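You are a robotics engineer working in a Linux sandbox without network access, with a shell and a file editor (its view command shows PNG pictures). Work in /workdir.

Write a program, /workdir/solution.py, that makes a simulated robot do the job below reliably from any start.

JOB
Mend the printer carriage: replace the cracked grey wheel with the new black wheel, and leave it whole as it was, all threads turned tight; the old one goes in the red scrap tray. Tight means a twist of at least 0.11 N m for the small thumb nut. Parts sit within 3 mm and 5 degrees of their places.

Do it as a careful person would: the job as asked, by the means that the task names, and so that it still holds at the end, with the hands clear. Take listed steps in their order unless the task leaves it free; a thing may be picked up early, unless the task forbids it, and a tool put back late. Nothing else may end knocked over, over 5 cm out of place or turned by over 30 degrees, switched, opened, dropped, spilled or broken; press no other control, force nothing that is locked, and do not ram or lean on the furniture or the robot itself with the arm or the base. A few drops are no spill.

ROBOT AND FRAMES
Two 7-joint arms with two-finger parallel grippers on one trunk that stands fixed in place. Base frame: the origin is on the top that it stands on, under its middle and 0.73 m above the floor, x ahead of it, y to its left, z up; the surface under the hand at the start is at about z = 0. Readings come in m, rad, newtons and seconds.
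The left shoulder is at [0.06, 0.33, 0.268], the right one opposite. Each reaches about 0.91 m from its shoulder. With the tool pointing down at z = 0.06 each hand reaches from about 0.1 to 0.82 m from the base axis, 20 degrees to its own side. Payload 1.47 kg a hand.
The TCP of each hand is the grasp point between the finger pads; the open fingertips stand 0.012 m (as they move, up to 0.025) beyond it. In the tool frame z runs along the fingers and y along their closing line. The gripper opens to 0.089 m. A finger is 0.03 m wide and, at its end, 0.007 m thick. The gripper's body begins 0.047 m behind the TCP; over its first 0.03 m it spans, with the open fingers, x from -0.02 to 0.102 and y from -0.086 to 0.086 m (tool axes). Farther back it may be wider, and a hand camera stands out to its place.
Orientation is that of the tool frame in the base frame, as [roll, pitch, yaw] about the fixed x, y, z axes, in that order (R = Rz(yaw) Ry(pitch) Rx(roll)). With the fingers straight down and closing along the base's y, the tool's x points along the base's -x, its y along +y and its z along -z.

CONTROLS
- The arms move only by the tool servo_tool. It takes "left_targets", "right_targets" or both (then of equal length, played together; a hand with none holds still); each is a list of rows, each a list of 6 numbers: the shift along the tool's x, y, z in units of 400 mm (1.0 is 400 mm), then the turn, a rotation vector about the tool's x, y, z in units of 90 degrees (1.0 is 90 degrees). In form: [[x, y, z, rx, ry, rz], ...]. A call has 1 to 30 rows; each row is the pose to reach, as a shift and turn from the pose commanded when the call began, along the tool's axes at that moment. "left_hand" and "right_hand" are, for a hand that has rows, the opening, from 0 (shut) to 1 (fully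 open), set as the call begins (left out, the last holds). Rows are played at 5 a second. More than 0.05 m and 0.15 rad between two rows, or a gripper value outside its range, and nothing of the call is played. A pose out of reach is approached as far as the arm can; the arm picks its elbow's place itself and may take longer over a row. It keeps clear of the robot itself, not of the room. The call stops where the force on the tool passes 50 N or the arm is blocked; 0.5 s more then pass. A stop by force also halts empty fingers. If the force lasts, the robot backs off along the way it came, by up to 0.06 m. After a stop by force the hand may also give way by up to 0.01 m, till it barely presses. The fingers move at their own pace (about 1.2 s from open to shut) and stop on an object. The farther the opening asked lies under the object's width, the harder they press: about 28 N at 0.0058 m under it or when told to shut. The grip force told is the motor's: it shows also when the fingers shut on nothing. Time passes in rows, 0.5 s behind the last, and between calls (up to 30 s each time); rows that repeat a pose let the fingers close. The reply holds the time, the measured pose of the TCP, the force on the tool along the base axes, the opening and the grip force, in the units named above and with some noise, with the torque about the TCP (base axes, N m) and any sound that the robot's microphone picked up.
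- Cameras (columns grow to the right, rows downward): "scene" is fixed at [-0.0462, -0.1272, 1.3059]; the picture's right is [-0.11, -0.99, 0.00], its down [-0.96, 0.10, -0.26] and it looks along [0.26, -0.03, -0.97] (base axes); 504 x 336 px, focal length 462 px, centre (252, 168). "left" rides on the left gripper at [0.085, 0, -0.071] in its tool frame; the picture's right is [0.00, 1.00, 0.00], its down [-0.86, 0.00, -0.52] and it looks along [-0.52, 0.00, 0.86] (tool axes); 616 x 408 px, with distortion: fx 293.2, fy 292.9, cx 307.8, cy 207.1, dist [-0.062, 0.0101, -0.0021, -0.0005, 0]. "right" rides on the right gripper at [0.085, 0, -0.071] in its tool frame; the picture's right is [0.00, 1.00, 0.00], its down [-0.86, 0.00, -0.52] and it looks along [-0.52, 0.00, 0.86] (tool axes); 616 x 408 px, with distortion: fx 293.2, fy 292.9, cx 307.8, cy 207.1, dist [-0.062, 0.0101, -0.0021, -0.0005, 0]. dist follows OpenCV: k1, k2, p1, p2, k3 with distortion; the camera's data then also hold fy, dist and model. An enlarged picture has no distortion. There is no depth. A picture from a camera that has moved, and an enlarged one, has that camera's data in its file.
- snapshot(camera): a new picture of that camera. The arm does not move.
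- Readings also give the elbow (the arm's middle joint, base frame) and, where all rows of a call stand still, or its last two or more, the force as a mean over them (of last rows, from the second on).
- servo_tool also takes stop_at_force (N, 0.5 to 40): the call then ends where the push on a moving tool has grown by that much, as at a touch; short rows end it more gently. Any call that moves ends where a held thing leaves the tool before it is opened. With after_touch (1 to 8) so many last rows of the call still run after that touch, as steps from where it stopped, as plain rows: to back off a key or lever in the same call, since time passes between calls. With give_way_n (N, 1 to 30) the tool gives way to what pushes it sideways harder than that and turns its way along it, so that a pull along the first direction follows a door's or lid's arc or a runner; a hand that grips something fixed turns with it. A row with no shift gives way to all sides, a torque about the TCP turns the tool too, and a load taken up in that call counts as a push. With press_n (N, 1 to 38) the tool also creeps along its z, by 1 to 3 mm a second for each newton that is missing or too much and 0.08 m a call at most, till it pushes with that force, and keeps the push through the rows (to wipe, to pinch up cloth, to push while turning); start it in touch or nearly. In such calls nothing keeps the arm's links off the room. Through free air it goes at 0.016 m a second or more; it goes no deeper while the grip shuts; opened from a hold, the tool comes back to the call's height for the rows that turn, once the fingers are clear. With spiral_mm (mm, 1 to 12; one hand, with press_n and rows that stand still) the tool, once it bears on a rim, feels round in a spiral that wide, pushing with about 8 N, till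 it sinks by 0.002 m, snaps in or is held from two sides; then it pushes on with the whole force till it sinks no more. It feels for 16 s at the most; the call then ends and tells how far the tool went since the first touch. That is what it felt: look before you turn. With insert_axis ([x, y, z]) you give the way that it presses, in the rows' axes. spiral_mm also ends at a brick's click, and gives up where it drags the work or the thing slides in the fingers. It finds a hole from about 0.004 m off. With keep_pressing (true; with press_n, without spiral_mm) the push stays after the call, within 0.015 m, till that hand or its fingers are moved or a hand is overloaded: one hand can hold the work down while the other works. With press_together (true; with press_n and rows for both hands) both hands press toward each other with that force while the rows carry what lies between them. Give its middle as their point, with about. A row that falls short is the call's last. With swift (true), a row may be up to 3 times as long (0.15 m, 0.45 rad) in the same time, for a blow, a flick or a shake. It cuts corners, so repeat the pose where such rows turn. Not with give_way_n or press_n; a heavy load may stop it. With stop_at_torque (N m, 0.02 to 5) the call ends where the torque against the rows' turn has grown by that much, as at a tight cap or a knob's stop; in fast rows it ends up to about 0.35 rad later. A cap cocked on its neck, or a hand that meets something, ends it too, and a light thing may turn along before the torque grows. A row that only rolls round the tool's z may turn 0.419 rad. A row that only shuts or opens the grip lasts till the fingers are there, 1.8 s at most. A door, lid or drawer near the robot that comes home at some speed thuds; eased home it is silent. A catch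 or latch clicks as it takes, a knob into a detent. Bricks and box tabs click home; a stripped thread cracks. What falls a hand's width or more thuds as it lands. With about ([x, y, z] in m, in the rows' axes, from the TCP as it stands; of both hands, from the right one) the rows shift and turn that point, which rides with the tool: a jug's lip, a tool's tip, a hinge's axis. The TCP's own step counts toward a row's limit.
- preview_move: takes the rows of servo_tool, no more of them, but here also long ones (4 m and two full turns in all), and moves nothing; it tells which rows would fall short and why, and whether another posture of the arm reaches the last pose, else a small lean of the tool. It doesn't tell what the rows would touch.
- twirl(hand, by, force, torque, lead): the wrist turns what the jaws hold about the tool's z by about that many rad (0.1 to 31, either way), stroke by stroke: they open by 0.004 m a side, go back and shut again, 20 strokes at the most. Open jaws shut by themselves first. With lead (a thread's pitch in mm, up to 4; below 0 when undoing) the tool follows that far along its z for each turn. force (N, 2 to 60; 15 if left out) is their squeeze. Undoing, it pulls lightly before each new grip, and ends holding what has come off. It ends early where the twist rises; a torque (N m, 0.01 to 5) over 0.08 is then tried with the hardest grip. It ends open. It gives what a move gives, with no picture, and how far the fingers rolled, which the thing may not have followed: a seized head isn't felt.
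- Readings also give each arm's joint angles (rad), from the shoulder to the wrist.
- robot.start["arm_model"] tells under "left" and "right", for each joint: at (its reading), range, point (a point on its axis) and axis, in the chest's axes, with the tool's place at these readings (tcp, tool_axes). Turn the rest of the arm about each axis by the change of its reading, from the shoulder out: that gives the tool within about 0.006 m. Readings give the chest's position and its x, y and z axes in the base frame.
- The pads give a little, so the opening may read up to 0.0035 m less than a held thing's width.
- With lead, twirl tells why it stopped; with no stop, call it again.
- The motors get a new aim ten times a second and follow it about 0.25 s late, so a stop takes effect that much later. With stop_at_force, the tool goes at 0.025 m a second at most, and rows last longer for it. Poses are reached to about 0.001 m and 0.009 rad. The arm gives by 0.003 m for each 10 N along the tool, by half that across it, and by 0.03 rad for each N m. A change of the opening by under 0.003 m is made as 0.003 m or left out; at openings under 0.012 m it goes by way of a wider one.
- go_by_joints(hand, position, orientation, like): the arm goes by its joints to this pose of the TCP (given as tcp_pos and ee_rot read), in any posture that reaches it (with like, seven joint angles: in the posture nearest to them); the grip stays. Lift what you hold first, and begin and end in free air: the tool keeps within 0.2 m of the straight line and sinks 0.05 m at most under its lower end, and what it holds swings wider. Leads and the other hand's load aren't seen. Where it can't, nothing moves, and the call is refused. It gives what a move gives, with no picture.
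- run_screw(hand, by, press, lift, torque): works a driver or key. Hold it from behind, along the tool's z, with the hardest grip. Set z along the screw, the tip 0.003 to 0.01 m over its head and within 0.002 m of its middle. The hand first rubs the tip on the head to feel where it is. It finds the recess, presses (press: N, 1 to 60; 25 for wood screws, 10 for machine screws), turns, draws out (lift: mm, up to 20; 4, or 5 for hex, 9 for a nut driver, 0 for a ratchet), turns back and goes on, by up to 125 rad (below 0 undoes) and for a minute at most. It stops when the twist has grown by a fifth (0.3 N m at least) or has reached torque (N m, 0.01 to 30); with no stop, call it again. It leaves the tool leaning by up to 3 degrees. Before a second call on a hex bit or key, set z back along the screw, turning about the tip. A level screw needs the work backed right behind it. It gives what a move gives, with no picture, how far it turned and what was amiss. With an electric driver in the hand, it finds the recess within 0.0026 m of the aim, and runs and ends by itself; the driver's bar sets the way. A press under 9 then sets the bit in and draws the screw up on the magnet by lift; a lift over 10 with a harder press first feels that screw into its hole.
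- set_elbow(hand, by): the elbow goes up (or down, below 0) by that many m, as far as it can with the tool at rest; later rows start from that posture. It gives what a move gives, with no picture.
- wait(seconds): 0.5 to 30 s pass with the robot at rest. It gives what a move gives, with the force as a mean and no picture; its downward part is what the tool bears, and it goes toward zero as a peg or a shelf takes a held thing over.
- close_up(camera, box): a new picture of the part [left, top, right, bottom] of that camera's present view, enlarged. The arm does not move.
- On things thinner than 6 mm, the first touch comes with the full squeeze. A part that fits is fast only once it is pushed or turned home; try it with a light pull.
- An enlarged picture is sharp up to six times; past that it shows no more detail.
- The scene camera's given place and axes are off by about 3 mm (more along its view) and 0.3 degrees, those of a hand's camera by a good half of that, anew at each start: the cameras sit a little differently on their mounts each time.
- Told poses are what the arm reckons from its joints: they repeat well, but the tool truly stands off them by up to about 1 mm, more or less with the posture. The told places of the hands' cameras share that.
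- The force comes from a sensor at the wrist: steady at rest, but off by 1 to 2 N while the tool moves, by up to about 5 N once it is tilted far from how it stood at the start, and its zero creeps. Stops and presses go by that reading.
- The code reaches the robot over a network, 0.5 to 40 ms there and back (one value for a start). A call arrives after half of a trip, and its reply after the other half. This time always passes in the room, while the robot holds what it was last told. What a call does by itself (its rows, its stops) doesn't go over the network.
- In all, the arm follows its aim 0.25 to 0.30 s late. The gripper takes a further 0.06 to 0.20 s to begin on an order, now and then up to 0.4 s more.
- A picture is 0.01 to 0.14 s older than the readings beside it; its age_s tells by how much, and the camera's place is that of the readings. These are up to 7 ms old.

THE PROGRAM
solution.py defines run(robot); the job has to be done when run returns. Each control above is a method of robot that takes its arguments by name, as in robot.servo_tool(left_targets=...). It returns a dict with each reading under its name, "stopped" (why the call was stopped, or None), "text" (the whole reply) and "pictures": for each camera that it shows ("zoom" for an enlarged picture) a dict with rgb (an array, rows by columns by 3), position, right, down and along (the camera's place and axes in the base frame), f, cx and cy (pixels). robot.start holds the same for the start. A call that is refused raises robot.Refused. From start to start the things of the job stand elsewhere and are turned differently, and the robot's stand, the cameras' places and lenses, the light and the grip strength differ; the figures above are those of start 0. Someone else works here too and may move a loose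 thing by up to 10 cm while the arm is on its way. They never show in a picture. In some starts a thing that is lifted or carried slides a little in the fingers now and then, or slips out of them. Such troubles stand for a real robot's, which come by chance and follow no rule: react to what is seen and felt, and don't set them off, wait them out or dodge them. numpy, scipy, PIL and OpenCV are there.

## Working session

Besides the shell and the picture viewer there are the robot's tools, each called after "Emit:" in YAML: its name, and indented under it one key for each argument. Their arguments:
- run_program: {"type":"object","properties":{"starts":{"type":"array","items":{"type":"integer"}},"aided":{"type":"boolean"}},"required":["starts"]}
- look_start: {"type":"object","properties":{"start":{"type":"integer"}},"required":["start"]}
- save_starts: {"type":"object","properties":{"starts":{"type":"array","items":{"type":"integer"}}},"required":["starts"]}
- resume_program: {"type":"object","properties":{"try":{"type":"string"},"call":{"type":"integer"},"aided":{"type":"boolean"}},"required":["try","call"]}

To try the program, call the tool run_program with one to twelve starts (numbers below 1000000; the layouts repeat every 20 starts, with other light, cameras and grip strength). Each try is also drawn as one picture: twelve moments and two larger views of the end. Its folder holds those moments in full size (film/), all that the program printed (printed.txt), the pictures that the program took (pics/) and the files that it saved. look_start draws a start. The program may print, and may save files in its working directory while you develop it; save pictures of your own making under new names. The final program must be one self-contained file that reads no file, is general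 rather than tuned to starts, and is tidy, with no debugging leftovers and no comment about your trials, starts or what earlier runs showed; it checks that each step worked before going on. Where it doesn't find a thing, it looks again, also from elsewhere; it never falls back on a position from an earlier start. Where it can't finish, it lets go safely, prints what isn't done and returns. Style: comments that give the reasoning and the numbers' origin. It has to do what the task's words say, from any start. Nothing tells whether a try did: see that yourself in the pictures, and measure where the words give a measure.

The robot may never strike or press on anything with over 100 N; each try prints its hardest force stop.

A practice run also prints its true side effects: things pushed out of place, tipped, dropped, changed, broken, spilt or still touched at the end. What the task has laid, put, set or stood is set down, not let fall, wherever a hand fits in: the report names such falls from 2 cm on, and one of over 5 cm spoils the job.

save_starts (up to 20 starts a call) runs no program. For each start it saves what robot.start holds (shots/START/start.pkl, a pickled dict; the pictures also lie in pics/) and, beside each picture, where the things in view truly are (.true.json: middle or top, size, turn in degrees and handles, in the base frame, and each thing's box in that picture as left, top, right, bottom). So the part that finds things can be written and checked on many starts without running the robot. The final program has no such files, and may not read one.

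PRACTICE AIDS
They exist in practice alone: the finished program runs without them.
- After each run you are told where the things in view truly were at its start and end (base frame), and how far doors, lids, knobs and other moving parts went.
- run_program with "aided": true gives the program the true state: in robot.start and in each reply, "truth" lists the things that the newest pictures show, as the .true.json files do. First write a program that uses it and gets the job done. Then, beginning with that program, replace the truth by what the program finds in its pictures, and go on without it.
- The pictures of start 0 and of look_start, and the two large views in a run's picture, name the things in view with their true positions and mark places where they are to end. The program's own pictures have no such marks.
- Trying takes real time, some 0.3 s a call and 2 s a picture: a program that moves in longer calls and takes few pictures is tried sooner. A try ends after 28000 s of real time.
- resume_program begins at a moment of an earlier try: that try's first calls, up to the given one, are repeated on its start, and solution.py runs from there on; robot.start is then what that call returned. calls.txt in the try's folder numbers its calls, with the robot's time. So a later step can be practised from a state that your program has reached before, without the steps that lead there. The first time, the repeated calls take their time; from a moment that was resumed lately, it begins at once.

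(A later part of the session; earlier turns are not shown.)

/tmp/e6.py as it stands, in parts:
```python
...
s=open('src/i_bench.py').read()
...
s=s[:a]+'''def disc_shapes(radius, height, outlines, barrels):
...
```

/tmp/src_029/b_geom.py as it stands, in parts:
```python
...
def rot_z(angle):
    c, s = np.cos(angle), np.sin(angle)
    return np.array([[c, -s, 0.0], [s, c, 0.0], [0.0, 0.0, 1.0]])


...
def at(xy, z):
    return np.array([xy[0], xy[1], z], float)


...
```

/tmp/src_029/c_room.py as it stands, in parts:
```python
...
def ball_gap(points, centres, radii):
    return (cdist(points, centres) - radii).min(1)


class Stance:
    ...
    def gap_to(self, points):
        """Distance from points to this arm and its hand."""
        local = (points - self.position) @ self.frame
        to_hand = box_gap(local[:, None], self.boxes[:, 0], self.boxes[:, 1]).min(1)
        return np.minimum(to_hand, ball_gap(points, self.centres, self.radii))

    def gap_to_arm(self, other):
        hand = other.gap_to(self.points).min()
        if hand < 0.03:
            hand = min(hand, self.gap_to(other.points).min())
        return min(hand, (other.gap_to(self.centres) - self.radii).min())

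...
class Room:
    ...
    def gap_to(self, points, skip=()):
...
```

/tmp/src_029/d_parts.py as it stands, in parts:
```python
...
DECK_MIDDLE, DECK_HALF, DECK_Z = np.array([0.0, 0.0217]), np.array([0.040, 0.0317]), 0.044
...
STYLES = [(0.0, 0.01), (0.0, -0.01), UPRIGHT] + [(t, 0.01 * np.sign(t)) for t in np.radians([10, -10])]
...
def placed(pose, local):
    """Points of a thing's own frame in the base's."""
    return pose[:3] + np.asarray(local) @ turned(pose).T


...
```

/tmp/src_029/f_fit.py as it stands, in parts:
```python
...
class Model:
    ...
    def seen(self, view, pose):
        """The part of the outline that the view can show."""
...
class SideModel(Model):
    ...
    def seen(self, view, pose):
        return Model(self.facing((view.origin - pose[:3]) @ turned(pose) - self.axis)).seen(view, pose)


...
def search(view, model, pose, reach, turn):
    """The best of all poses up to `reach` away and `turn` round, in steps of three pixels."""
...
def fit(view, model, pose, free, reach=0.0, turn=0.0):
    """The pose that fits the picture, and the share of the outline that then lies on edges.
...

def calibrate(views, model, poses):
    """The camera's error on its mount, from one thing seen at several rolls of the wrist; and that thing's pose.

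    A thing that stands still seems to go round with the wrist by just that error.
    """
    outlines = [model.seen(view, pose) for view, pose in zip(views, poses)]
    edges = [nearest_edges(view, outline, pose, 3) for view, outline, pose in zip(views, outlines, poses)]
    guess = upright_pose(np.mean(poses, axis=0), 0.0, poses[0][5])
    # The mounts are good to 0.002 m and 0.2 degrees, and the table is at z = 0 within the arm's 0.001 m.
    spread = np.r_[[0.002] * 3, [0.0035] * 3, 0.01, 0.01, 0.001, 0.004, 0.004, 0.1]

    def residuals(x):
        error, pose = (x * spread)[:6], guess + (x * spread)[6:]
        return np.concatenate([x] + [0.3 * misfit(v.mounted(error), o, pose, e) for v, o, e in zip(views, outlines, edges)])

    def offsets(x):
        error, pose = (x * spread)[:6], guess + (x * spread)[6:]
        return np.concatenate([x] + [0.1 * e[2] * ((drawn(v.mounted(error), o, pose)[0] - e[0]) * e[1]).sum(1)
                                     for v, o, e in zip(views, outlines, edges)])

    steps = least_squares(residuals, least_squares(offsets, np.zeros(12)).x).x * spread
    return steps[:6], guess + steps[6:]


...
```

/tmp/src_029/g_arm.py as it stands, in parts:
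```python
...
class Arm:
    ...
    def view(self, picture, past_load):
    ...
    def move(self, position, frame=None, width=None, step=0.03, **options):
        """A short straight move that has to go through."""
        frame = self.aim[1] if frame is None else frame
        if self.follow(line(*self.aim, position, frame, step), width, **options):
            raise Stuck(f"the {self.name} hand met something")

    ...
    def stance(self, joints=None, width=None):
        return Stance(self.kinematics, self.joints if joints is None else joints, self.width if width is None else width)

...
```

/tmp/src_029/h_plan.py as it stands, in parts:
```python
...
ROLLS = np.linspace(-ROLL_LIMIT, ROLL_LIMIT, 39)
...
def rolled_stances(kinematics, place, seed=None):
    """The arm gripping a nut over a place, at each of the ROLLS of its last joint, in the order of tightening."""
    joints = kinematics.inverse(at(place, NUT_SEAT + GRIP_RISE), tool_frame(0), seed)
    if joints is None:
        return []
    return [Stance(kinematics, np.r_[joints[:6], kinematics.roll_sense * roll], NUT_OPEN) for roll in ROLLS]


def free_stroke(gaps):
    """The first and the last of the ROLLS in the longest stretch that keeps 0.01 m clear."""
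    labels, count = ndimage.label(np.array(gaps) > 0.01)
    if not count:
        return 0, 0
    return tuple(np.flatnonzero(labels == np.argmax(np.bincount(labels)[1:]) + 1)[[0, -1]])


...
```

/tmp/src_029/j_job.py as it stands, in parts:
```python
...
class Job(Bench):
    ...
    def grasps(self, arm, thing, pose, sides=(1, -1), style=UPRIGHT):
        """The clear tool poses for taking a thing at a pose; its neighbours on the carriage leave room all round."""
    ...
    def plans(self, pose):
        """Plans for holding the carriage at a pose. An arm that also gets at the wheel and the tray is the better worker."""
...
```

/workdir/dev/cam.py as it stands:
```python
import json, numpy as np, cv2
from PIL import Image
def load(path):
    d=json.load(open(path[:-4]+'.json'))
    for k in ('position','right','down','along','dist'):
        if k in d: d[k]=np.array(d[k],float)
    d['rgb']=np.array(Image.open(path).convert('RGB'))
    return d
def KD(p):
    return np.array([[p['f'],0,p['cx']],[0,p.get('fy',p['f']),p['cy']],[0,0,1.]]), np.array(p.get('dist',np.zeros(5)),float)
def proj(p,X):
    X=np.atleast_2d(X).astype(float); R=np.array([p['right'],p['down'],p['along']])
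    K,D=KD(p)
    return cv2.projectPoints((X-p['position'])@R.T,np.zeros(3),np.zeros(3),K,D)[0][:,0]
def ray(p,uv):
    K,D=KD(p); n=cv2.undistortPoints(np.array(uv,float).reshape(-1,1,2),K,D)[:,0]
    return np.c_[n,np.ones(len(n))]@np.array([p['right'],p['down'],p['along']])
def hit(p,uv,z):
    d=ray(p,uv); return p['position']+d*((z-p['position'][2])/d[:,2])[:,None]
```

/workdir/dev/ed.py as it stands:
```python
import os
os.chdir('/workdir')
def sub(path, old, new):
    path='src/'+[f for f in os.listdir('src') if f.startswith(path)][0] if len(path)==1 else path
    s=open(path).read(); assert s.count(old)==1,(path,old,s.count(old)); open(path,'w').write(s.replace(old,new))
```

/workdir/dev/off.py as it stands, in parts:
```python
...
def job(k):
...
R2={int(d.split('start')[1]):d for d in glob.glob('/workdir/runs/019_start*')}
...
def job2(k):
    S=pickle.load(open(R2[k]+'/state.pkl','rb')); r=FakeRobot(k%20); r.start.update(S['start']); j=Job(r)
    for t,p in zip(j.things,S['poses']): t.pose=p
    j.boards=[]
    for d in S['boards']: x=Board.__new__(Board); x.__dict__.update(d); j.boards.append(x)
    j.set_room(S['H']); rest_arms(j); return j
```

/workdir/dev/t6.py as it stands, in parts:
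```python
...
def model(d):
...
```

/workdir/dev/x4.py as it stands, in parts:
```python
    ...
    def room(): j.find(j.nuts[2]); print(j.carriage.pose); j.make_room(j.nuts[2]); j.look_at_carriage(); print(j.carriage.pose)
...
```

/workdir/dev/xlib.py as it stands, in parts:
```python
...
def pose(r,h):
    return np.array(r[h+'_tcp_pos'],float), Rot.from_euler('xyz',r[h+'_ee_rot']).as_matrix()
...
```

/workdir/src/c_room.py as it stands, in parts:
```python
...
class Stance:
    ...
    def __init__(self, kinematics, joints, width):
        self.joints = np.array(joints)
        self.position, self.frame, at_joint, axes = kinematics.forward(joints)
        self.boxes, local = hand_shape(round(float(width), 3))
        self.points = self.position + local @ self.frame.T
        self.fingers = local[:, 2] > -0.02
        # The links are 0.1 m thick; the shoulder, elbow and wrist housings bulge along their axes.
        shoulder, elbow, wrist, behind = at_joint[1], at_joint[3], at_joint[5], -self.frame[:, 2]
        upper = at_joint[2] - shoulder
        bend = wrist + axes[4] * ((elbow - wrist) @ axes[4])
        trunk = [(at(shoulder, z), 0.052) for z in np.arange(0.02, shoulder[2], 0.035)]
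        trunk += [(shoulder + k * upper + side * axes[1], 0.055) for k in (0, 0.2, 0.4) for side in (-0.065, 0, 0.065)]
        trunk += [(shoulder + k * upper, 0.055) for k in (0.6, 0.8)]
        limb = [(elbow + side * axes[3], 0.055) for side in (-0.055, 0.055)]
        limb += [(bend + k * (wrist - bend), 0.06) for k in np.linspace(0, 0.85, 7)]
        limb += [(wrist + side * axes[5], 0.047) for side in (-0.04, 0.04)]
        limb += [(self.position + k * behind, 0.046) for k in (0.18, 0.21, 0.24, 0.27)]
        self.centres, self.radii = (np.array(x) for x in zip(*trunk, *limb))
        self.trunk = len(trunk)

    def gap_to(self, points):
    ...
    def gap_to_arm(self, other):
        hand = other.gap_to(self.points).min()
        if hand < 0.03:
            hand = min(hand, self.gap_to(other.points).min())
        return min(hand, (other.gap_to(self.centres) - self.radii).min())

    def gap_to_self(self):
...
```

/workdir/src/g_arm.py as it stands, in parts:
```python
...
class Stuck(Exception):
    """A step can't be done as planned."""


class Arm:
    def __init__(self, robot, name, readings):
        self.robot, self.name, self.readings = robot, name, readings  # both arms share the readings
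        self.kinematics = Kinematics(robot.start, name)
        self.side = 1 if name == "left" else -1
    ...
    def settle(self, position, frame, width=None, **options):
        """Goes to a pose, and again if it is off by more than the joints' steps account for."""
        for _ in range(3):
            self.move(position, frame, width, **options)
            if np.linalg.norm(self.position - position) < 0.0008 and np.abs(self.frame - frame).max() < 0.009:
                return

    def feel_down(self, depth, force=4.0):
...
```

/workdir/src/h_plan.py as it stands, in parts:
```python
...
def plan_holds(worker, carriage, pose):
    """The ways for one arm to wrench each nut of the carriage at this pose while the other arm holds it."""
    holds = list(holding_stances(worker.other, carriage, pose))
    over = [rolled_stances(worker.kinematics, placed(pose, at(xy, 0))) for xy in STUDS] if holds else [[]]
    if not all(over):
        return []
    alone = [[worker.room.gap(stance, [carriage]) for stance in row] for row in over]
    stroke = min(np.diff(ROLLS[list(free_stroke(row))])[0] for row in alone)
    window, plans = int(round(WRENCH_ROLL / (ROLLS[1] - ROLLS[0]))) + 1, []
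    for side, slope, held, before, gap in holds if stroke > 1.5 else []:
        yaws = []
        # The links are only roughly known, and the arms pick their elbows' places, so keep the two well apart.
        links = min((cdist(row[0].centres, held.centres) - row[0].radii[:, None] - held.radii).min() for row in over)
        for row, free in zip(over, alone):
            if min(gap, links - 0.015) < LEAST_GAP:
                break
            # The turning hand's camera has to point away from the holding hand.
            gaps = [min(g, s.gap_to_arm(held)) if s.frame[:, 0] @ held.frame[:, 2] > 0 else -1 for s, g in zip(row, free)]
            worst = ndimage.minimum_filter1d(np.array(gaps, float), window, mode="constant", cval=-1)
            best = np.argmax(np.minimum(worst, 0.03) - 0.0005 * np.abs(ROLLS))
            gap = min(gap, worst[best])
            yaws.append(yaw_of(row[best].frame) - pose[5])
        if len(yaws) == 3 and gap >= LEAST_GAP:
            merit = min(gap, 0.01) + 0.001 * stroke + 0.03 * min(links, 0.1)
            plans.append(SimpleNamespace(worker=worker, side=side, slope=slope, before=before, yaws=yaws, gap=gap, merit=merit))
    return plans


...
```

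View /workdir/runs/029_start44/film.png

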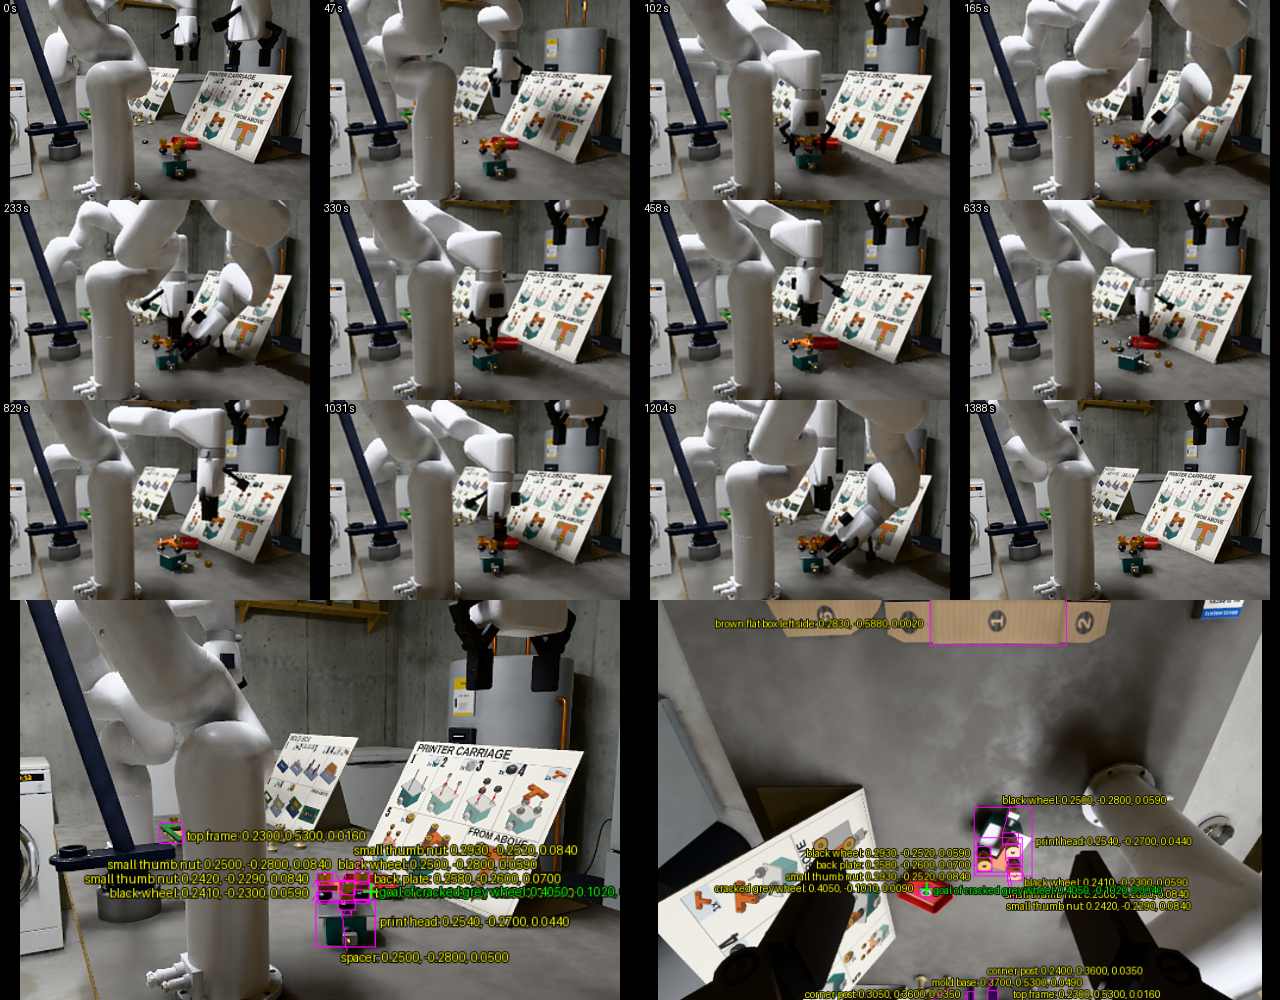

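```bash
cd /workdir; cat dev/t22.py; cat dev/lib.py | head -40; python dev/t22.py 2>&1 | tail -20
```

```text
exec(open('/workdir/dev/off.py').read())
import re
j=job(4); A=dict(l=j.arms[0],r=j.arms[1])
def parts(a,b):
    D=cdist(a.centres,b.centres)-a.radii[:,None]-b.radii; i,k=np.unravel_index(D.argmin(),D.shape)
    h1=cdist(a.points,b.centres)-b.radii; h2=cdist(b.points,a.centres)-a.radii
    return f'links {D.min()*1000:.0f} ({i},{k}) hand-links {h1.min()*1000:.0f} ({h1.min(0).argmin()}) ohand-links {h2.min()*1000:.0f} ({h2.min(0).argmin()}) hands {b.gap_to(a.points).min()*1000:.0f}'
ok=[]
for f in sorted(glob.glob('/workdir/runs/0[12]*/log.txt')):
    J={};W={};seen=set()
    for l in open(f):
        m=re.search(r'^(\d+).*# (..) (.) .* w ([\d.]+) (.*)\|J (.*)',l)
        if not m: continue
        n,c,h,w,t,q=m.groups(); J[h]=np.array(eval(q)); W[h]=float(w); o='lr'[h=='l']
        if o not in J: continue
        if 'would meet' in t:
            k=tuple((J[h]*5).round())
            if k in seen: continue
            seen.add(k); print(f[14:26],n,h,re.search('would meet ([a-z ]*)',t)[1],parts(A[h].stance(J[h],W[h]),A[o].stance(J[o],W[o])))
        elif c=='se' and 'out of reach' not in t:
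            a,b=A[h].stance(J[h],W[h]),A[o].stance(J[o],W[o])
            if np.linalg.norm(a.position-b.position)<0.45:
              ok.append(((cdist(a.centres,b.centres)-a.radii[:,None]-b.radii).min(),min((cdist(a.points,b.centres)-b.radii).min(),(cdist(b.points,a.centres)-a.radii).min()),f[14:26],n,h,a,b))
print(a.trunk,len(a.centres))
for key in (0,1):
    seen=set()
    for x in sorted(ok,key=lambda x:x[key]):
        if x[2] in seen: continue
        seen.add(x[2]); print('ok',x[2:5],parts(*x[5:]))
        if len(seen)>6: break
import sys,glob,os,json,pickle,time; sys.path.insert(0,'/workdir/dev')
from cam import load
from PIL import Image
for f in sorted(glob.glob('/workdir/src/[a-m]_*.py')): exec(compile(open(f).read(),f,'exec'))
RUNS={int(d.split('start')[1]):d for d in glob.glob('/workdir/runs/01[34]_start*')}
def pics(k,pat='*'): return [f for f in sorted(glob.glob(RUNS[k]+f'/pics/{pat}.png')) if not os.path.basename(f).startswith('000')]
def things(k): return json.load(open(f'/workdir/shots/{k}/pics/000_scene.true.json'))['things']
def start(k): return pickle.load(open(f'/workdir/shots/{k}/start.pkl','rb'))
def grid(ims,cols,path='/tmp/m.png'):
    h=max(i.shape[0] for i in ims); w=max(i.shape[1] for i in ims); M=np.zeros((h*((len(ims)+cols-1)//cols),w*cols,3),np.uint8)
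    for k,i in enumerate(ims): M[k//cols*h:k//cols*h+i.shape[0],k%cols*w:k%cols*w+i.shape[1]]=i if i.ndim==3 else i[...,None]
    Image.fromarray(M).save(path)
def hview(f,opening=0.089):
    p=load(f); A=np.array([p['right'],p['down'],p['along']])
    if 'zoom' in f:
        g=sorted(x for x in glob.glob(os.path.dirname(f)+'/*.png') if x<f and 'zoom' not in x)[-1]; q=load(g); A=np.array([q['right'],q['down'],q['along']])
    c,s=np.cos(np.radians(31.3)),np.sin(np.radians(31.3))
    F=A.T@np.array([[0,1,0],[-c,0,-s],[-s,0,c]]); U,_,V=np.linalg.svd(F); F=U@V
    return View(p,p['position']-F@[0.085,0,-0.071],F,hand_shape(opening)[0][:6])
def sweeps(k): return [[hview(f) for f in pics(k,'*_'+h)[:6]] for h in ('left','right')]
029_start46/ 325 l the other arm links 60 (30,16) hand-links 13 (13) ohand-links 263 (31) hands 13
029_start46/ 382 l the other arm links 64 (30,16) hand-links 16 (13) ohand-links 260 (30) hands 16
029_start56/ 99 r the other arm links 75 (30,14) hand-links 19 (8) ohand-links 167 (30) hands 19
029_start56/ 115 r the other arm links 56 (30,11) hand-links 13 (8) ohand-links 152 (30) hands 13
029_start56/ 349 r the other arm links 91 (30,11) hand-links 22 (8) ohand-links 274 (33) hands 22
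19 34
ok ('029_start44/', '64', 'l') links -3 (28,10) hand-links 50 (10) ohand-links 136 (33) hands 50
ok ('020_start24/', '83', 'l') links -0 (28,10) hand-links 48 (10) ohand-links 136 (33) hands 48
ok ('029_start45/', '323', 'l') links 20 (28,10) hand-links 96 (10) ohand-links 107 (33) hands 96
ok ('029_start47/', '390', 'l') links 21 (28,10) hand-links 47 (10) ohand-links 161 (33) hands 47
ok ('029_start46/', '88', 'r') links 22 (29,29) hand-links 53 (30) ohand-links 94 (30) hands 11
ok ('029_start41/', '571', 'r') links 23 (30,26) hand-links 1 (26) ohand-links 110 (30) hands 1
ok ('018_start2/l', '548', 'r') links 25 (29,29) hand-links 56 (30) ohand-links 89 (30) hands 9
ok ('029_start41/', '571', 'r') links 23 (30,26) hand-links 1 (26) ohand-links 110 (30) hands 1
ok ('029_start43/', '460', 'l') links 69 (30,16) hand-links 3 (10) ohand-links 207 (33) hands 3
ok ('029_start56/', '83', 'r') links 46 (30,11) hand-links 3 (8) ohand-links 210 (33) hands 3
ok ('020_start24/', '60', 'l') links 46 (33,26) hand-links 6 (10) ohand-links 76 (33) hands 6
ok ('029_start44/', '76', 'l') links 33 (33,26) hand-links 8 (10) ohand-links 105 (31) hands 8
ok ('020_start36/', '68', 'r') links 54 (30,11) hand-links 12 (8) ohand-links 210 (32) hands 12
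ok ('029_start46/', '343', 'l') links 60 (30,16) hand-links 12 (13) ohand-links 263 (30) hands 12
```

```bash
cd /workdir; python - <<'E'
exec(open('/workdir/dev/ed.py').read())
sub('c','''        return min(hand, (other.gap_to(self.centres) - self.radii).min())
''','''        # The robot itself stops a hand that comes within about 0.02 m of the other arm's shoulder or upper arm.
        shoulder = ball_gap(self.points, other.centres[other.column:other.trunk], other.radii[other.column:other.trunk])
        return min(hand, shoulder.min() - 0.022, (other.gap_to(self.centres) - self.radii).min())
''')
sub('c','''        trunk = [(at(shoulder, z), 0.052) for z in np.arange(0.02, shoulder[2], 0.035)]
        trunk += [(shoulder + k * upper + side''','''        column = [(at(shoulder, z), 0.052) for z in np.arange(0.02, shoulder[2], 0.035)]
        trunk = column + [(shoulder + k * upper + side''')
sub('c','''        self.trunk = len(trunk)
''','''        self.column, self.trunk = len(column), len(trunk)  # how many of the balls are those parts
''')
sub('h','''            plans.append(SimpleNamespace(worker=worker, side=side, slope=slope, before=before, yaws=yaws, gap=gap, merit=merit))''',
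'''            plans.append(SimpleNamespace(worker=worker, side=side, slope=slope, before=before, yaws=yaws,
                                         gap=gap, links=links, stroke=stroke, merit=merit))''')
E
cat > dev/t23.py <<'E'
exec(open('/workdir/dev/off.py').read())
def drift(j,arm,pose,r=0.04):
    mid=placed(pose,at(DECK_MIDDLE,0)); out=[]
    for a in np.arange(6)*np.pi/3:
        row=rolled_stances(arm.kinematics,mid+(0.03+r)*rot_z(a)[:,0]); o=arm.other.stance(arm.other.rest_joints)
        out.append(np.diff(ROLLS[list(free_stroke([min(j.room.gap(s,[j.carriage]),s.gap_to_arm(o)) for s in row]))])[0] if row else 0)
    return np.array(out)
for k in map(int,sys.argv[1:]):
    j=job2(k) if k in R2 else job(k)
    if j.carriage.pose is None: j=job(k)
    t=time.time(); P=j.plans(j.carriage.pose)
    best={}
    for p in P: best.setdefault(p.worker.name[0],p)
    print(k,j.carriage.pose[[0,1,5]].round(2),[(n,p.side,int(p.gap*1000),int(p.links*1000),round(p.stroke,1),drift(j,p.worker,j.carriage.pose).round(1).tolist()) for n,p in best.items()],flush=True)
    if j.new.pose is not None:
        out=[]
        for arm in j.arms:
            ok=[i for i,s in enumerate(STYLES) if j.grasps(arm,j.new,j.new.pose,style=s)]
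            out.append((arm.name[0],ok))
        print('     wheel',j.new.pose[:2].round(2),out,flush=True)
E
(python dev/t23.py 0 1 2 3 4 5 6 7 8 9 > /tmp/a.txt 2>&1 &  python dev/t23.py 10 11 12 13 14 15 16 17 18 19 > /tmp/b.txt 2>&1; wait); cat /tmp/a.txt /tmp/b.txt | sed 's/np.float64//g'
```

```text
0 [ 0.3  -0.1  -0.56] [('r', 0, 10, 41, (5.6), [5.6, 5.6, 5.6, 5.6, 5.6, 5.6])]
     wheel [0.1  0.05] [('l', [3, 4, 5, 6, 7, 8, 9, 10]), ('r', [3, 4, 5, 6, 7, 8, 9, 10])]
1 [ 0.2  -0.02 -0.86] [('r', 2, 10, 34, (5.6), [5.6, 5.6, 5.6, 5.6, 5.6, 5.6]), ('l', 3, 6, 44, (5.6), [5.6, 5.6, 5.6, 5.6, 5.6, 5.6])]
     wheel [ 0.33 -0.07] [('l', [0, 1, 2, 3, 4, 5, 6, 7, 8, 9, 10]), ('r', [0, 1, 2, 3, 4, 5, 6, 7, 8, 9, 10])]
2 [ 0.55 -0.02  2.95] [('r', 1, 8, 102, (5.6), [5.6, 5.6, 5.6, 5.6, 5.6, 5.6])]
     wheel [ 0.4  -0.05] [('l', [0, 1, 2, 3, 4, 5, 6, 7, 8, 9, 10]), ('r', [0, 1, 2, 3, 4, 5, 6, 7, 8, 9, 10])]
3 [ 0.34 -0.09 -2.23] [('r', 1, 8, 49, (5.6), [5.6, 5.6, 5.6, 5.6, 5.6, 5.6])]
     wheel [ 0.15 -0.2 ] [('l', [3, 4, 6, 7, 8, 9, 10]), ('r', [7, 8, 9, 10])]
4 [ 0.25 -0.3  -0.3 ] []
     wheel [0.29 0.  ] [('l', [0, 1, 2, 3, 4, 5, 6, 7, 8, 9, 10]), ('r', [0, 1, 2, 3, 4, 5, 6, 7, 8, 9, 10])]
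Traceback (most recent call last):
  File "/workdir/dev/t23.py", line 9, in <module>
    j=job2(k) if k in R2 else job(k)
                              ~~~^^^
  File "<string>", line 18, in job
  File "<string>", line 20, in sweeps
  File "<string>", line 6, in pics
KeyError: 5
10 [ 0.2  -0.24 -2.98] []
     wheel [0.15 0.05] [('l', [0, 1, 2, 3, 4, 5, 6, 7, 8, 9, 10]), ('r', [0, 1, 2, 3, 4, 5, 6, 7, 8, 9, 10])]
11 [ 0.15  0.   -1.57] [('l', 3, 7, 82, (5.6), [5.6, 5.6, 5.6, 0.0, 5.6, 5.6]), ('r', 3, 6, 80, (5.6), [5.6, 5.6, 5.6, 0.0, 5.6, 5.6])]
     wheel [ 0.27 -0.06] [('l', [0, 1, 2, 3, 4, 5, 6, 7, 8, 9, 10]), ('r', [0, 1, 2, 3, 4, 5, 6, 7, 8, 9, 10])]
12 [ 0.37 -0.09 -0.99] [('r', 0, 4, 31, (5.6), [3.4, 5.6, 5.6, 5.6, 5.6, 5.6])]
     wheel [ 0.21 -0.25] [('l', [0, 1, 2, 3, 4, 5, 6, 7, 8, 9, 10]), ('r', [4, 6, 7, 8, 9, 10])]
Traceback (most recent call last):
  File "/workdir/dev/t23.py", line 9, in <module>
    j=job2(k) if k in R2 else job(k)
                              ~~~^^^
  File "<string>", line 18, in job
  File "<string>", line 20, in sweeps
  File "<string>", line 6, in pics
KeyError: 13
```

```bash
cd /workdir; ls -d runs/*_start* | sed 's/runs\///' | tr '\n' ' '; echo; for d in runs/*_start*; do n=$(ls $d/ck*.pkl 2>/dev/null | wc -l); [ $n -gt 1 ] && echo -n "$(basename $d):$n "; done; echo; ls runs/019_start*/state.pkl | tr '\n' ' '
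```

```text
002_start0 003_start0 004_start0 005_start0 006_start10 007_start0 008_start0 009_start0 010_start0 011_start0 012_start0 013_start0 013_start1 013_start2 013_start3 014_start10 014_start11 014_start12 014_start14 014_start16 014_start18 014_start19 014_start4 014_start6 014_start7 014_start8 014_start9 015_start0 015_start2 015_start3 015_start9 016_start2 017_start11 018_start0 018_start10 018_start2 018_start9 019_start24 019_start25 019_start26 019_start30 019_start32 019_start33 019_start34 019_start35 019_start36 019_start37 019_start38 019_start39 020_start24 020_start30 020_start34 020_start36 021_start34 022_start34 023_start34 024_start34 025_start34 026_start34 027_start34 028_start34 029_start41 029_start43 029_start44 029_start45 029_start46 029_start47 029_start50 029_start56 
020_start24:11 020_start30:2 020_start34:16 020_start36:14 024_start34:2 027_start34:4 029_start41:16 029_start43:9 029_start44:14 029_start45:16 029_start46:9 029_start47:14 029_start50:13 029_start56:16 
runs/019_start24/state.pkl runs/019_start25/state.pkl runs/019_start26/state.pkl runs/019_start30/state.pkl runs/019_start32/state.pkl runs/019_start33/state.pkl runs/019_start34/state.pkl runs/019_start35/state.pkl runs/019_start36/state.pkl runs/019_start37/state.pkl runs/019_start38/state.pkl runs/019_start39/state.pkl 
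```

```bash
cd /workdir; cat >> dev/off.py <<'E'
def J(k):
    """best offline job for a layout"""
    for s in R2:
        if s%20==k:
            j=job2(s)
            if all(t.pose is not None for t in (j.carriage,j.new,j.tray)): return j
    return job(k)
E
sed -i 's/    j=job2(k) if k in R2 else job(k)/    j=J(k)/; /if j.carriage.pose is None/d' dev/t23.py
(python dev/t23.py 4 5 6 7 8 9 > /tmp/a.txt 2>&1 &  python dev/t23.py 13 14 15 16 17 18 19 > /tmp/b.txt 2>&1; wait); cat /tmp/a.txt /tmp/b.txt | sed 's/np.float64//g; s/0, 1, 2, 3, 4, 5, 6, 7, 8, 9, 10/all/g'
```

```text
4 [ 0.25 -0.3   5.99] [('l', 1, 4, 30, (5.6), [5.6, 5.6, 0.7, 0.0, 0.0, 5.6])]
     wheel [0.29 0.  ] [('l', [all]), ('r', [all])]
5 [ 0.32 -0.19  5.41] [('r', 0, 10, 57, (5.6), [5.6, 5.6, 5.6, 5.6, 5.6, 5.6])]
     wheel [ 0.26 -0.07] [('l', [all]), ('r', [all])]
6 [ 0.33 -0.16  4.41] [('r', 1, 8, 23, (5.6), [0.0, 5.6, 5.6, 5.6, 5.6, 5.6])]
     wheel [ 0.12 -0.19] [('l', [4, 6, 7, 8, 9, 10]), ('r', [7, 8, 9, 10])]
7 [ 0.19 -0.08 -0.96] [('l', 3, 6, 47, (5.6), [5.6, 5.6, 5.6, 5.6, 3.2, 5.6])]
     wheel [0.18 0.11] [('l', [all]), ('r', [all])]
8 [ 0.27 -0.28 -1.15] [('l', 0, 10, 27, (5.6), [5.6, 5.6, 5.6, 0.0, 5.6, 5.6]), ('r', 0, 10, 66, (5.6), [5.6, 5.6, 5.6, 0.0, 0.0, 5.6])]
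     wheel [ 0.19 -0.1 ] [('l', [all]), ('r', [0, 1, 2, 3, 4, 5, 6, 7, 8, 10])]
9 [ 0.38 -0.09 -2.79] [('r', 2, 10, 32, (5.6), [2.8, 5.6, 5.6, 5.6, 5.6, 5.6]), ('l', 2, 10, 31, (5.6), [2.9, 5.6, 5.6, 5.6, 5.6, 5.6])]
     wheel [0.39 0.04] [('l', [all]), ('r', [all])]
13 [ 0.22 -0.07  5.49] [('l', 3, 7, 29, (5.6), [5.6, 5.6, 5.6, 5.6, 5.6, 5.6]), ('r', 0, 4, 35, (5.6), [5.6, 5.6, 5.6, 5.6, 5.6, 5.6])]
     wheel [ 0.23 -0.36] [('l', [3, 4, 5, 6, 7, 8, 9, 10]), ('r', [4, 6, 7, 8, 9, 10])]
14 [ 0.12 -0.12  4.71] []
     wheel [ 0.33 -0.23] [('l', [all]), ('r', [all])]
15 [ 0.29 -0.15  4.47] [('l', 2, 10, 59, (5.6), [5.6, 5.6, 5.6, 5.6, 5.6, 5.6]), ('r', 0, 8, 64, (5.6), [5.6, 5.6, 5.6, 5.6, 5.6, 5.6])]
     wheel [ 0.34 -0.  ] [('l', [all]), ('r', [all])]
16 [0.21 0.16 3.91] []
     wheel [ 0.34 -0.  ] [('l', [all]), ('r', [all])]
17 [ 0.35 -0.09  4.13] [('l', 2, 9, 59, (1.6), [0.0, 5.6, 5.6, 5.6, 5.6, 0.3]), ('r', 1, 7, 50, (1.6), [0.0, 5.6, 5.6, 5.6, 5.6, 0.3])]
     wheel [ 0.16 -0.11] [('l', [all]), ('r', [all])]
18 [ 0.28 -0.1   4.8 ] [('l', 2, 10, 106, (5.6), [5.6, 5.6, 5.6, 5.6, 5.6, 5.6]), ('r', 0, 10, 64, (5.6), [5.6, 5.6, 5.6, 5.6, 5.6, 5.6])]
     wheel [ 0.13 -0.19] [('l', [3, 4, 6, 7, 8, 9, 10]), ('r', [7, 8, 9, 10])]
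19 [ 0.29 -0.23  4.58] [('r', 0, 10, 70, (5.6), [5.6, 5.6, 5.6, 0.0, 5.6, 5.6]), ('l', 2, 4, 106, (5.6), [5.6, 5.6, 5.6, 1.3, 5.6, 5.6])]
     wheel [ 0.38 -0.17] [('l', [0, 1, 2, 3, 4, 5, 7, 8, 9, 10]), ('r', [0, 1, 2, 3, 4, 5, 7, 8, 9, 10])]
```

```bash
cd /workdir; python - <<'E'
import glob,re
for f in sorted(glob.glob('runs/0[12]*/log.txt')):
    L=open(f).read().split('\n')
    for i,l in enumerate(L):
        if 'slipped out' in l and '!!' in l:
            prev=[x for x in L[max(0,i-60):i] if '|' in x]
            ph=[x.split('|')[1].split()[1] for x in prev if x.split('|')[1].strip().startswith('> ')][-3:]
            mv=[re.search(r'(n=\d+)? P (\S+)',x).group(0) for x in prev if '# ' in x][-2:]
            nx=next((x for x in L[i:] if '@ ' in x),'')
            name=re.search(r'the (.*) slipped',l)[1]
            key={'thu':'nu','bac':'pl','bla':'wh','gre':'GW','car':'he'}[name[:3]]
            print(f[5:16],l.split()[0],name,ph,mv,'|',' '.join(re.findall(r'(?:he|'+key+r') \S+',nx)))
E
```

```text
018_start0/ 164 thumb nut 1 ['grab', 'draw_off', 'park'] ['n=13 P 380.6,-139.9,144.9', 'n=3 P 380.1,-139.8,124.4'] | he 302,-86,44/-12 nu 444,-245,7/-42 nu 281,-49,84/45 nu 336,-61,84/63
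018_start0/ 164 thumb nut 1 ['grab', 'draw_off', 'park'] ['n=13 P 380.6,-139.9,144.9', 'n=3 P 380.1,-139.8,124.4'] | he 302,-86,44/-12 nu 444,-245,7/-42 nu 281,-49,84/45 nu 336,-61,84/63
018_start0/ 164 thumb nut 1 ['grab', 'draw_off', 'park'] ['n=13 P 380.6,-139.9,144.9', 'n=3 P 380.1,-139.8,124.4'] | he 302,-86,44/-12 nu 444,-245,7/-42 nu 281,-49,84/45 nu 336,-61,84/63
020_start24 220 thumb nut 2 ['grab', 'draw_off', 'park'] ['n=1 P 232.0,-206.9,144.6', 'n=3 P 299.9,-160.2,145.8'] | he 254,-243,44/-10 nu 339,-261,7/111 nu 164,-96,7/-135 nu 287,-216,84/48
020_start24 380 back plate ['see', 'come_down', 'grab'] ['n=1 P 206.0,-8.8,26.8', 'n=2 P 205.4,-8.5,66.3'] | he 279,-257,44/28 pl 211,-19,6/30
023_start34 308 thumb nut 1 ['come_down', 'grab', 'park'] ['n=2 P 290.4,-49.8,69.0', 'n=3 P 290.5,-49.8,144.9'] | he 192,-127,44/-60 nu 314,-150,7/-16 nu 260,-199,7/35 nu 200,-19,7/67
025_start34 307 thumb nut 1 ['see', 'come_down', 'grab'] ['n=1 P 289.5,-50.5,28.9', 'n=2 P 292.8,-46.7,68.2'] | he 192,-127,44/-60 nu 276,-44,11/36/t90 nu 260,-199,7/35 nu 200,-19,7/67
026_start34 483 back plate ['come_down', 'grab', 'park'] ['n=20 P 267.6,54.6,339.6', 'n=9 P 278.6,58.9,340.6'] | he 192,-127,44/-60 pl 399,-130,21/125/t25
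028_start34 436 thumb nut 2 ['come_down', 'grab', 'park'] ['n=2 P 205.5,96.0,68.0', 'n=3 P 206.0,95.8,145.3'] | he 192,-127,44/-60 nu 299,-39,7/-56 nu 202,88,11/-139/t90 nu 200,-19,7/67
029_start43 250 thumb nut 3 ['grab', 'draw_off', 'park'] ['n=1 P 375.4,-144.8,145.2', 'n=7 P 363.3,-27.1,145.4'] | he 341,-119,44/-87 nu 278,0,7/72 nu 298,-220,7/96 nu 253,191,11/-39/t90
029_start43 282 back plate ['grab', 'draw_off', 'park'] ['n=5 P 375.2,36.7,145.0', 'n=3 P 374.8,37.0,62.7'] | he 341,-119,44/-86 pl 335,13,6/-60
029_start50 517 thumb nut 2 ['see', 'come_down', 'grab'] ['n=1 P 299.9,-179.7,27.9', 'n=2 P 299.5,-180.3,68.3'] | he 277,-304,44/-172 nu 275,-293,84/178 nu 293,-194,11/-25/t90 nu 361,-142,7/110
029_start50 560 thumb nut 2 ['see', 'come_down', 'grab'] ['n=1 P 291.2,-448.1,28.3', 'n=2 P 287.4,-451.7,68.2'] | he 277,-304,44/-172 nu 275,-293,84/178 nu 280,-465,7/-101/t180 nu 361,-142,7/110
029_start50 882 thumb nut 3 ['see', 'come_down', 'grab'] ['n=1 P 324.3,-380.9,28.1', 'n=2 P 323.4,-380.8,67.6'] | 
```

```bash
cd /workdir; python - <<'E'
exec(open('/workdir/dev/ed.py').read())
# ---- arm
sub('g','''    """A step can't be done as planned."""

''','''    """A step can't be done as planned."""


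class Cramped(Stuck):
    """A hand has no room for a move. Nothing was touched, but the same move would fail again."""

''')
sub('g','''            if np.linalg.norm(self.position - position) < 0.0008 and np.abs(self.frame - frame).max() < 0.009:
                return
''','''            off, turn = np.linalg.norm(self.position - position), np.abs(self.frame - frame).max()
            if off < 0.0008 and turn < 0.009:
                return
        if off > 0.003 or turn > 0.05:  # to keep clear of itself, the robot stops short without calling it a stop
            raise Cramped(f"the {self.name} hand falls short of its aim")
''')
# ---- fit
sub('f','''    outlines = [model.seen(view, pose) for view, pose in zip(views, poses)]
''','''    poses = [fit(view, model, pose, (0.003, 0.003, MOUNT_DOUBT, 0, 0, 0.02))[0] for view, pose in zip(views, poses)]
    outlines = [model.seen(view, pose) for view, pose in zip(views, poses)]
''')
sub('f','''    # The mounts are good to 0.002 m and 0.2 degrees, and the table is at z = 0 within the arm's 0.001 m.
    spread = np.r_[[0.002] * 3, [0.0035] * 3,''','''    # The mounts are good to 0.002 m across and 0.2 degrees, and the table is at z = 0 within the arm's 0.001 m.
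    spread = np.r_[0.002, 0.002, MOUNT_DOUBT, [0.0035] * 3,''')
sub('f','''def calibrate(views, model, poses):''','''def fit_level(view, model, pose, turn, doubt):
    """Fits a thing that stands at the pose's height, up to 0.012 m from it and `turn` round.

    A camera that is off along its view, by about `doubt`, shows the thing too large or too small. So the fit may
    leave that height, and is then taken back to it along the line of sight.
    """
    found, support = fit(view, model, pose, (0.01, 0.01, doubt, 0, 0, turn), 0.012, turn)
    sight = placed(found, model.middle) - view.origin
    found[:3] += sight * (pose[2] - found[2]) / sight[2]
    return found, support


def calibrate(views, model, poses):''')
E
sed -n 1,30p src/f_fit.py
```

```text
# ----------------------------------------------------------------------------
# Close looks: outlines of the parts fitted to the edges in an enlarged picture
# ----------------------------------------------------------------------------

FAINT_EDGE = 3.0  # grey levels a pixel; the grain makes about 1


def circle(xy, z, radius):
    """An outline is an array of points, each with the direction of the edge there."""
    turn = np.linspace(0, 2 * np.pi, max(20, int(5000 * radius)), endpoint=False)
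    outward = np.c_[np.cos(turn), np.sin(turn), 0 * turn]
    return np.stack([at(xy, z) + radius * outward, np.cross(UP, outward)], 1)


def polygon(corners, z):
    edges = []
    for a, b in zip(corners, np.roll(corners, -1, 0)):
        length = np.linalg.norm(b - a)
        edges += [(at(a + (b - a) * k / length, z), at((b - a) / length, 0))
                  for k in np.arange(0.002, length - 0.0015, 0.0015)]
    return np.array(edges)


class Model:
    """An outline in a thing's own frame, with upright cylinders (xy, radius, foot, top) that can hide parts of it."""

    def __init__(self, outlines, cylinders=()):
        self.outline, self.cylinders = np.concatenate(outlines), cylinders
        low, high = self.outline[:, 0].min(0), self.outline[:, 0].max(0)
```

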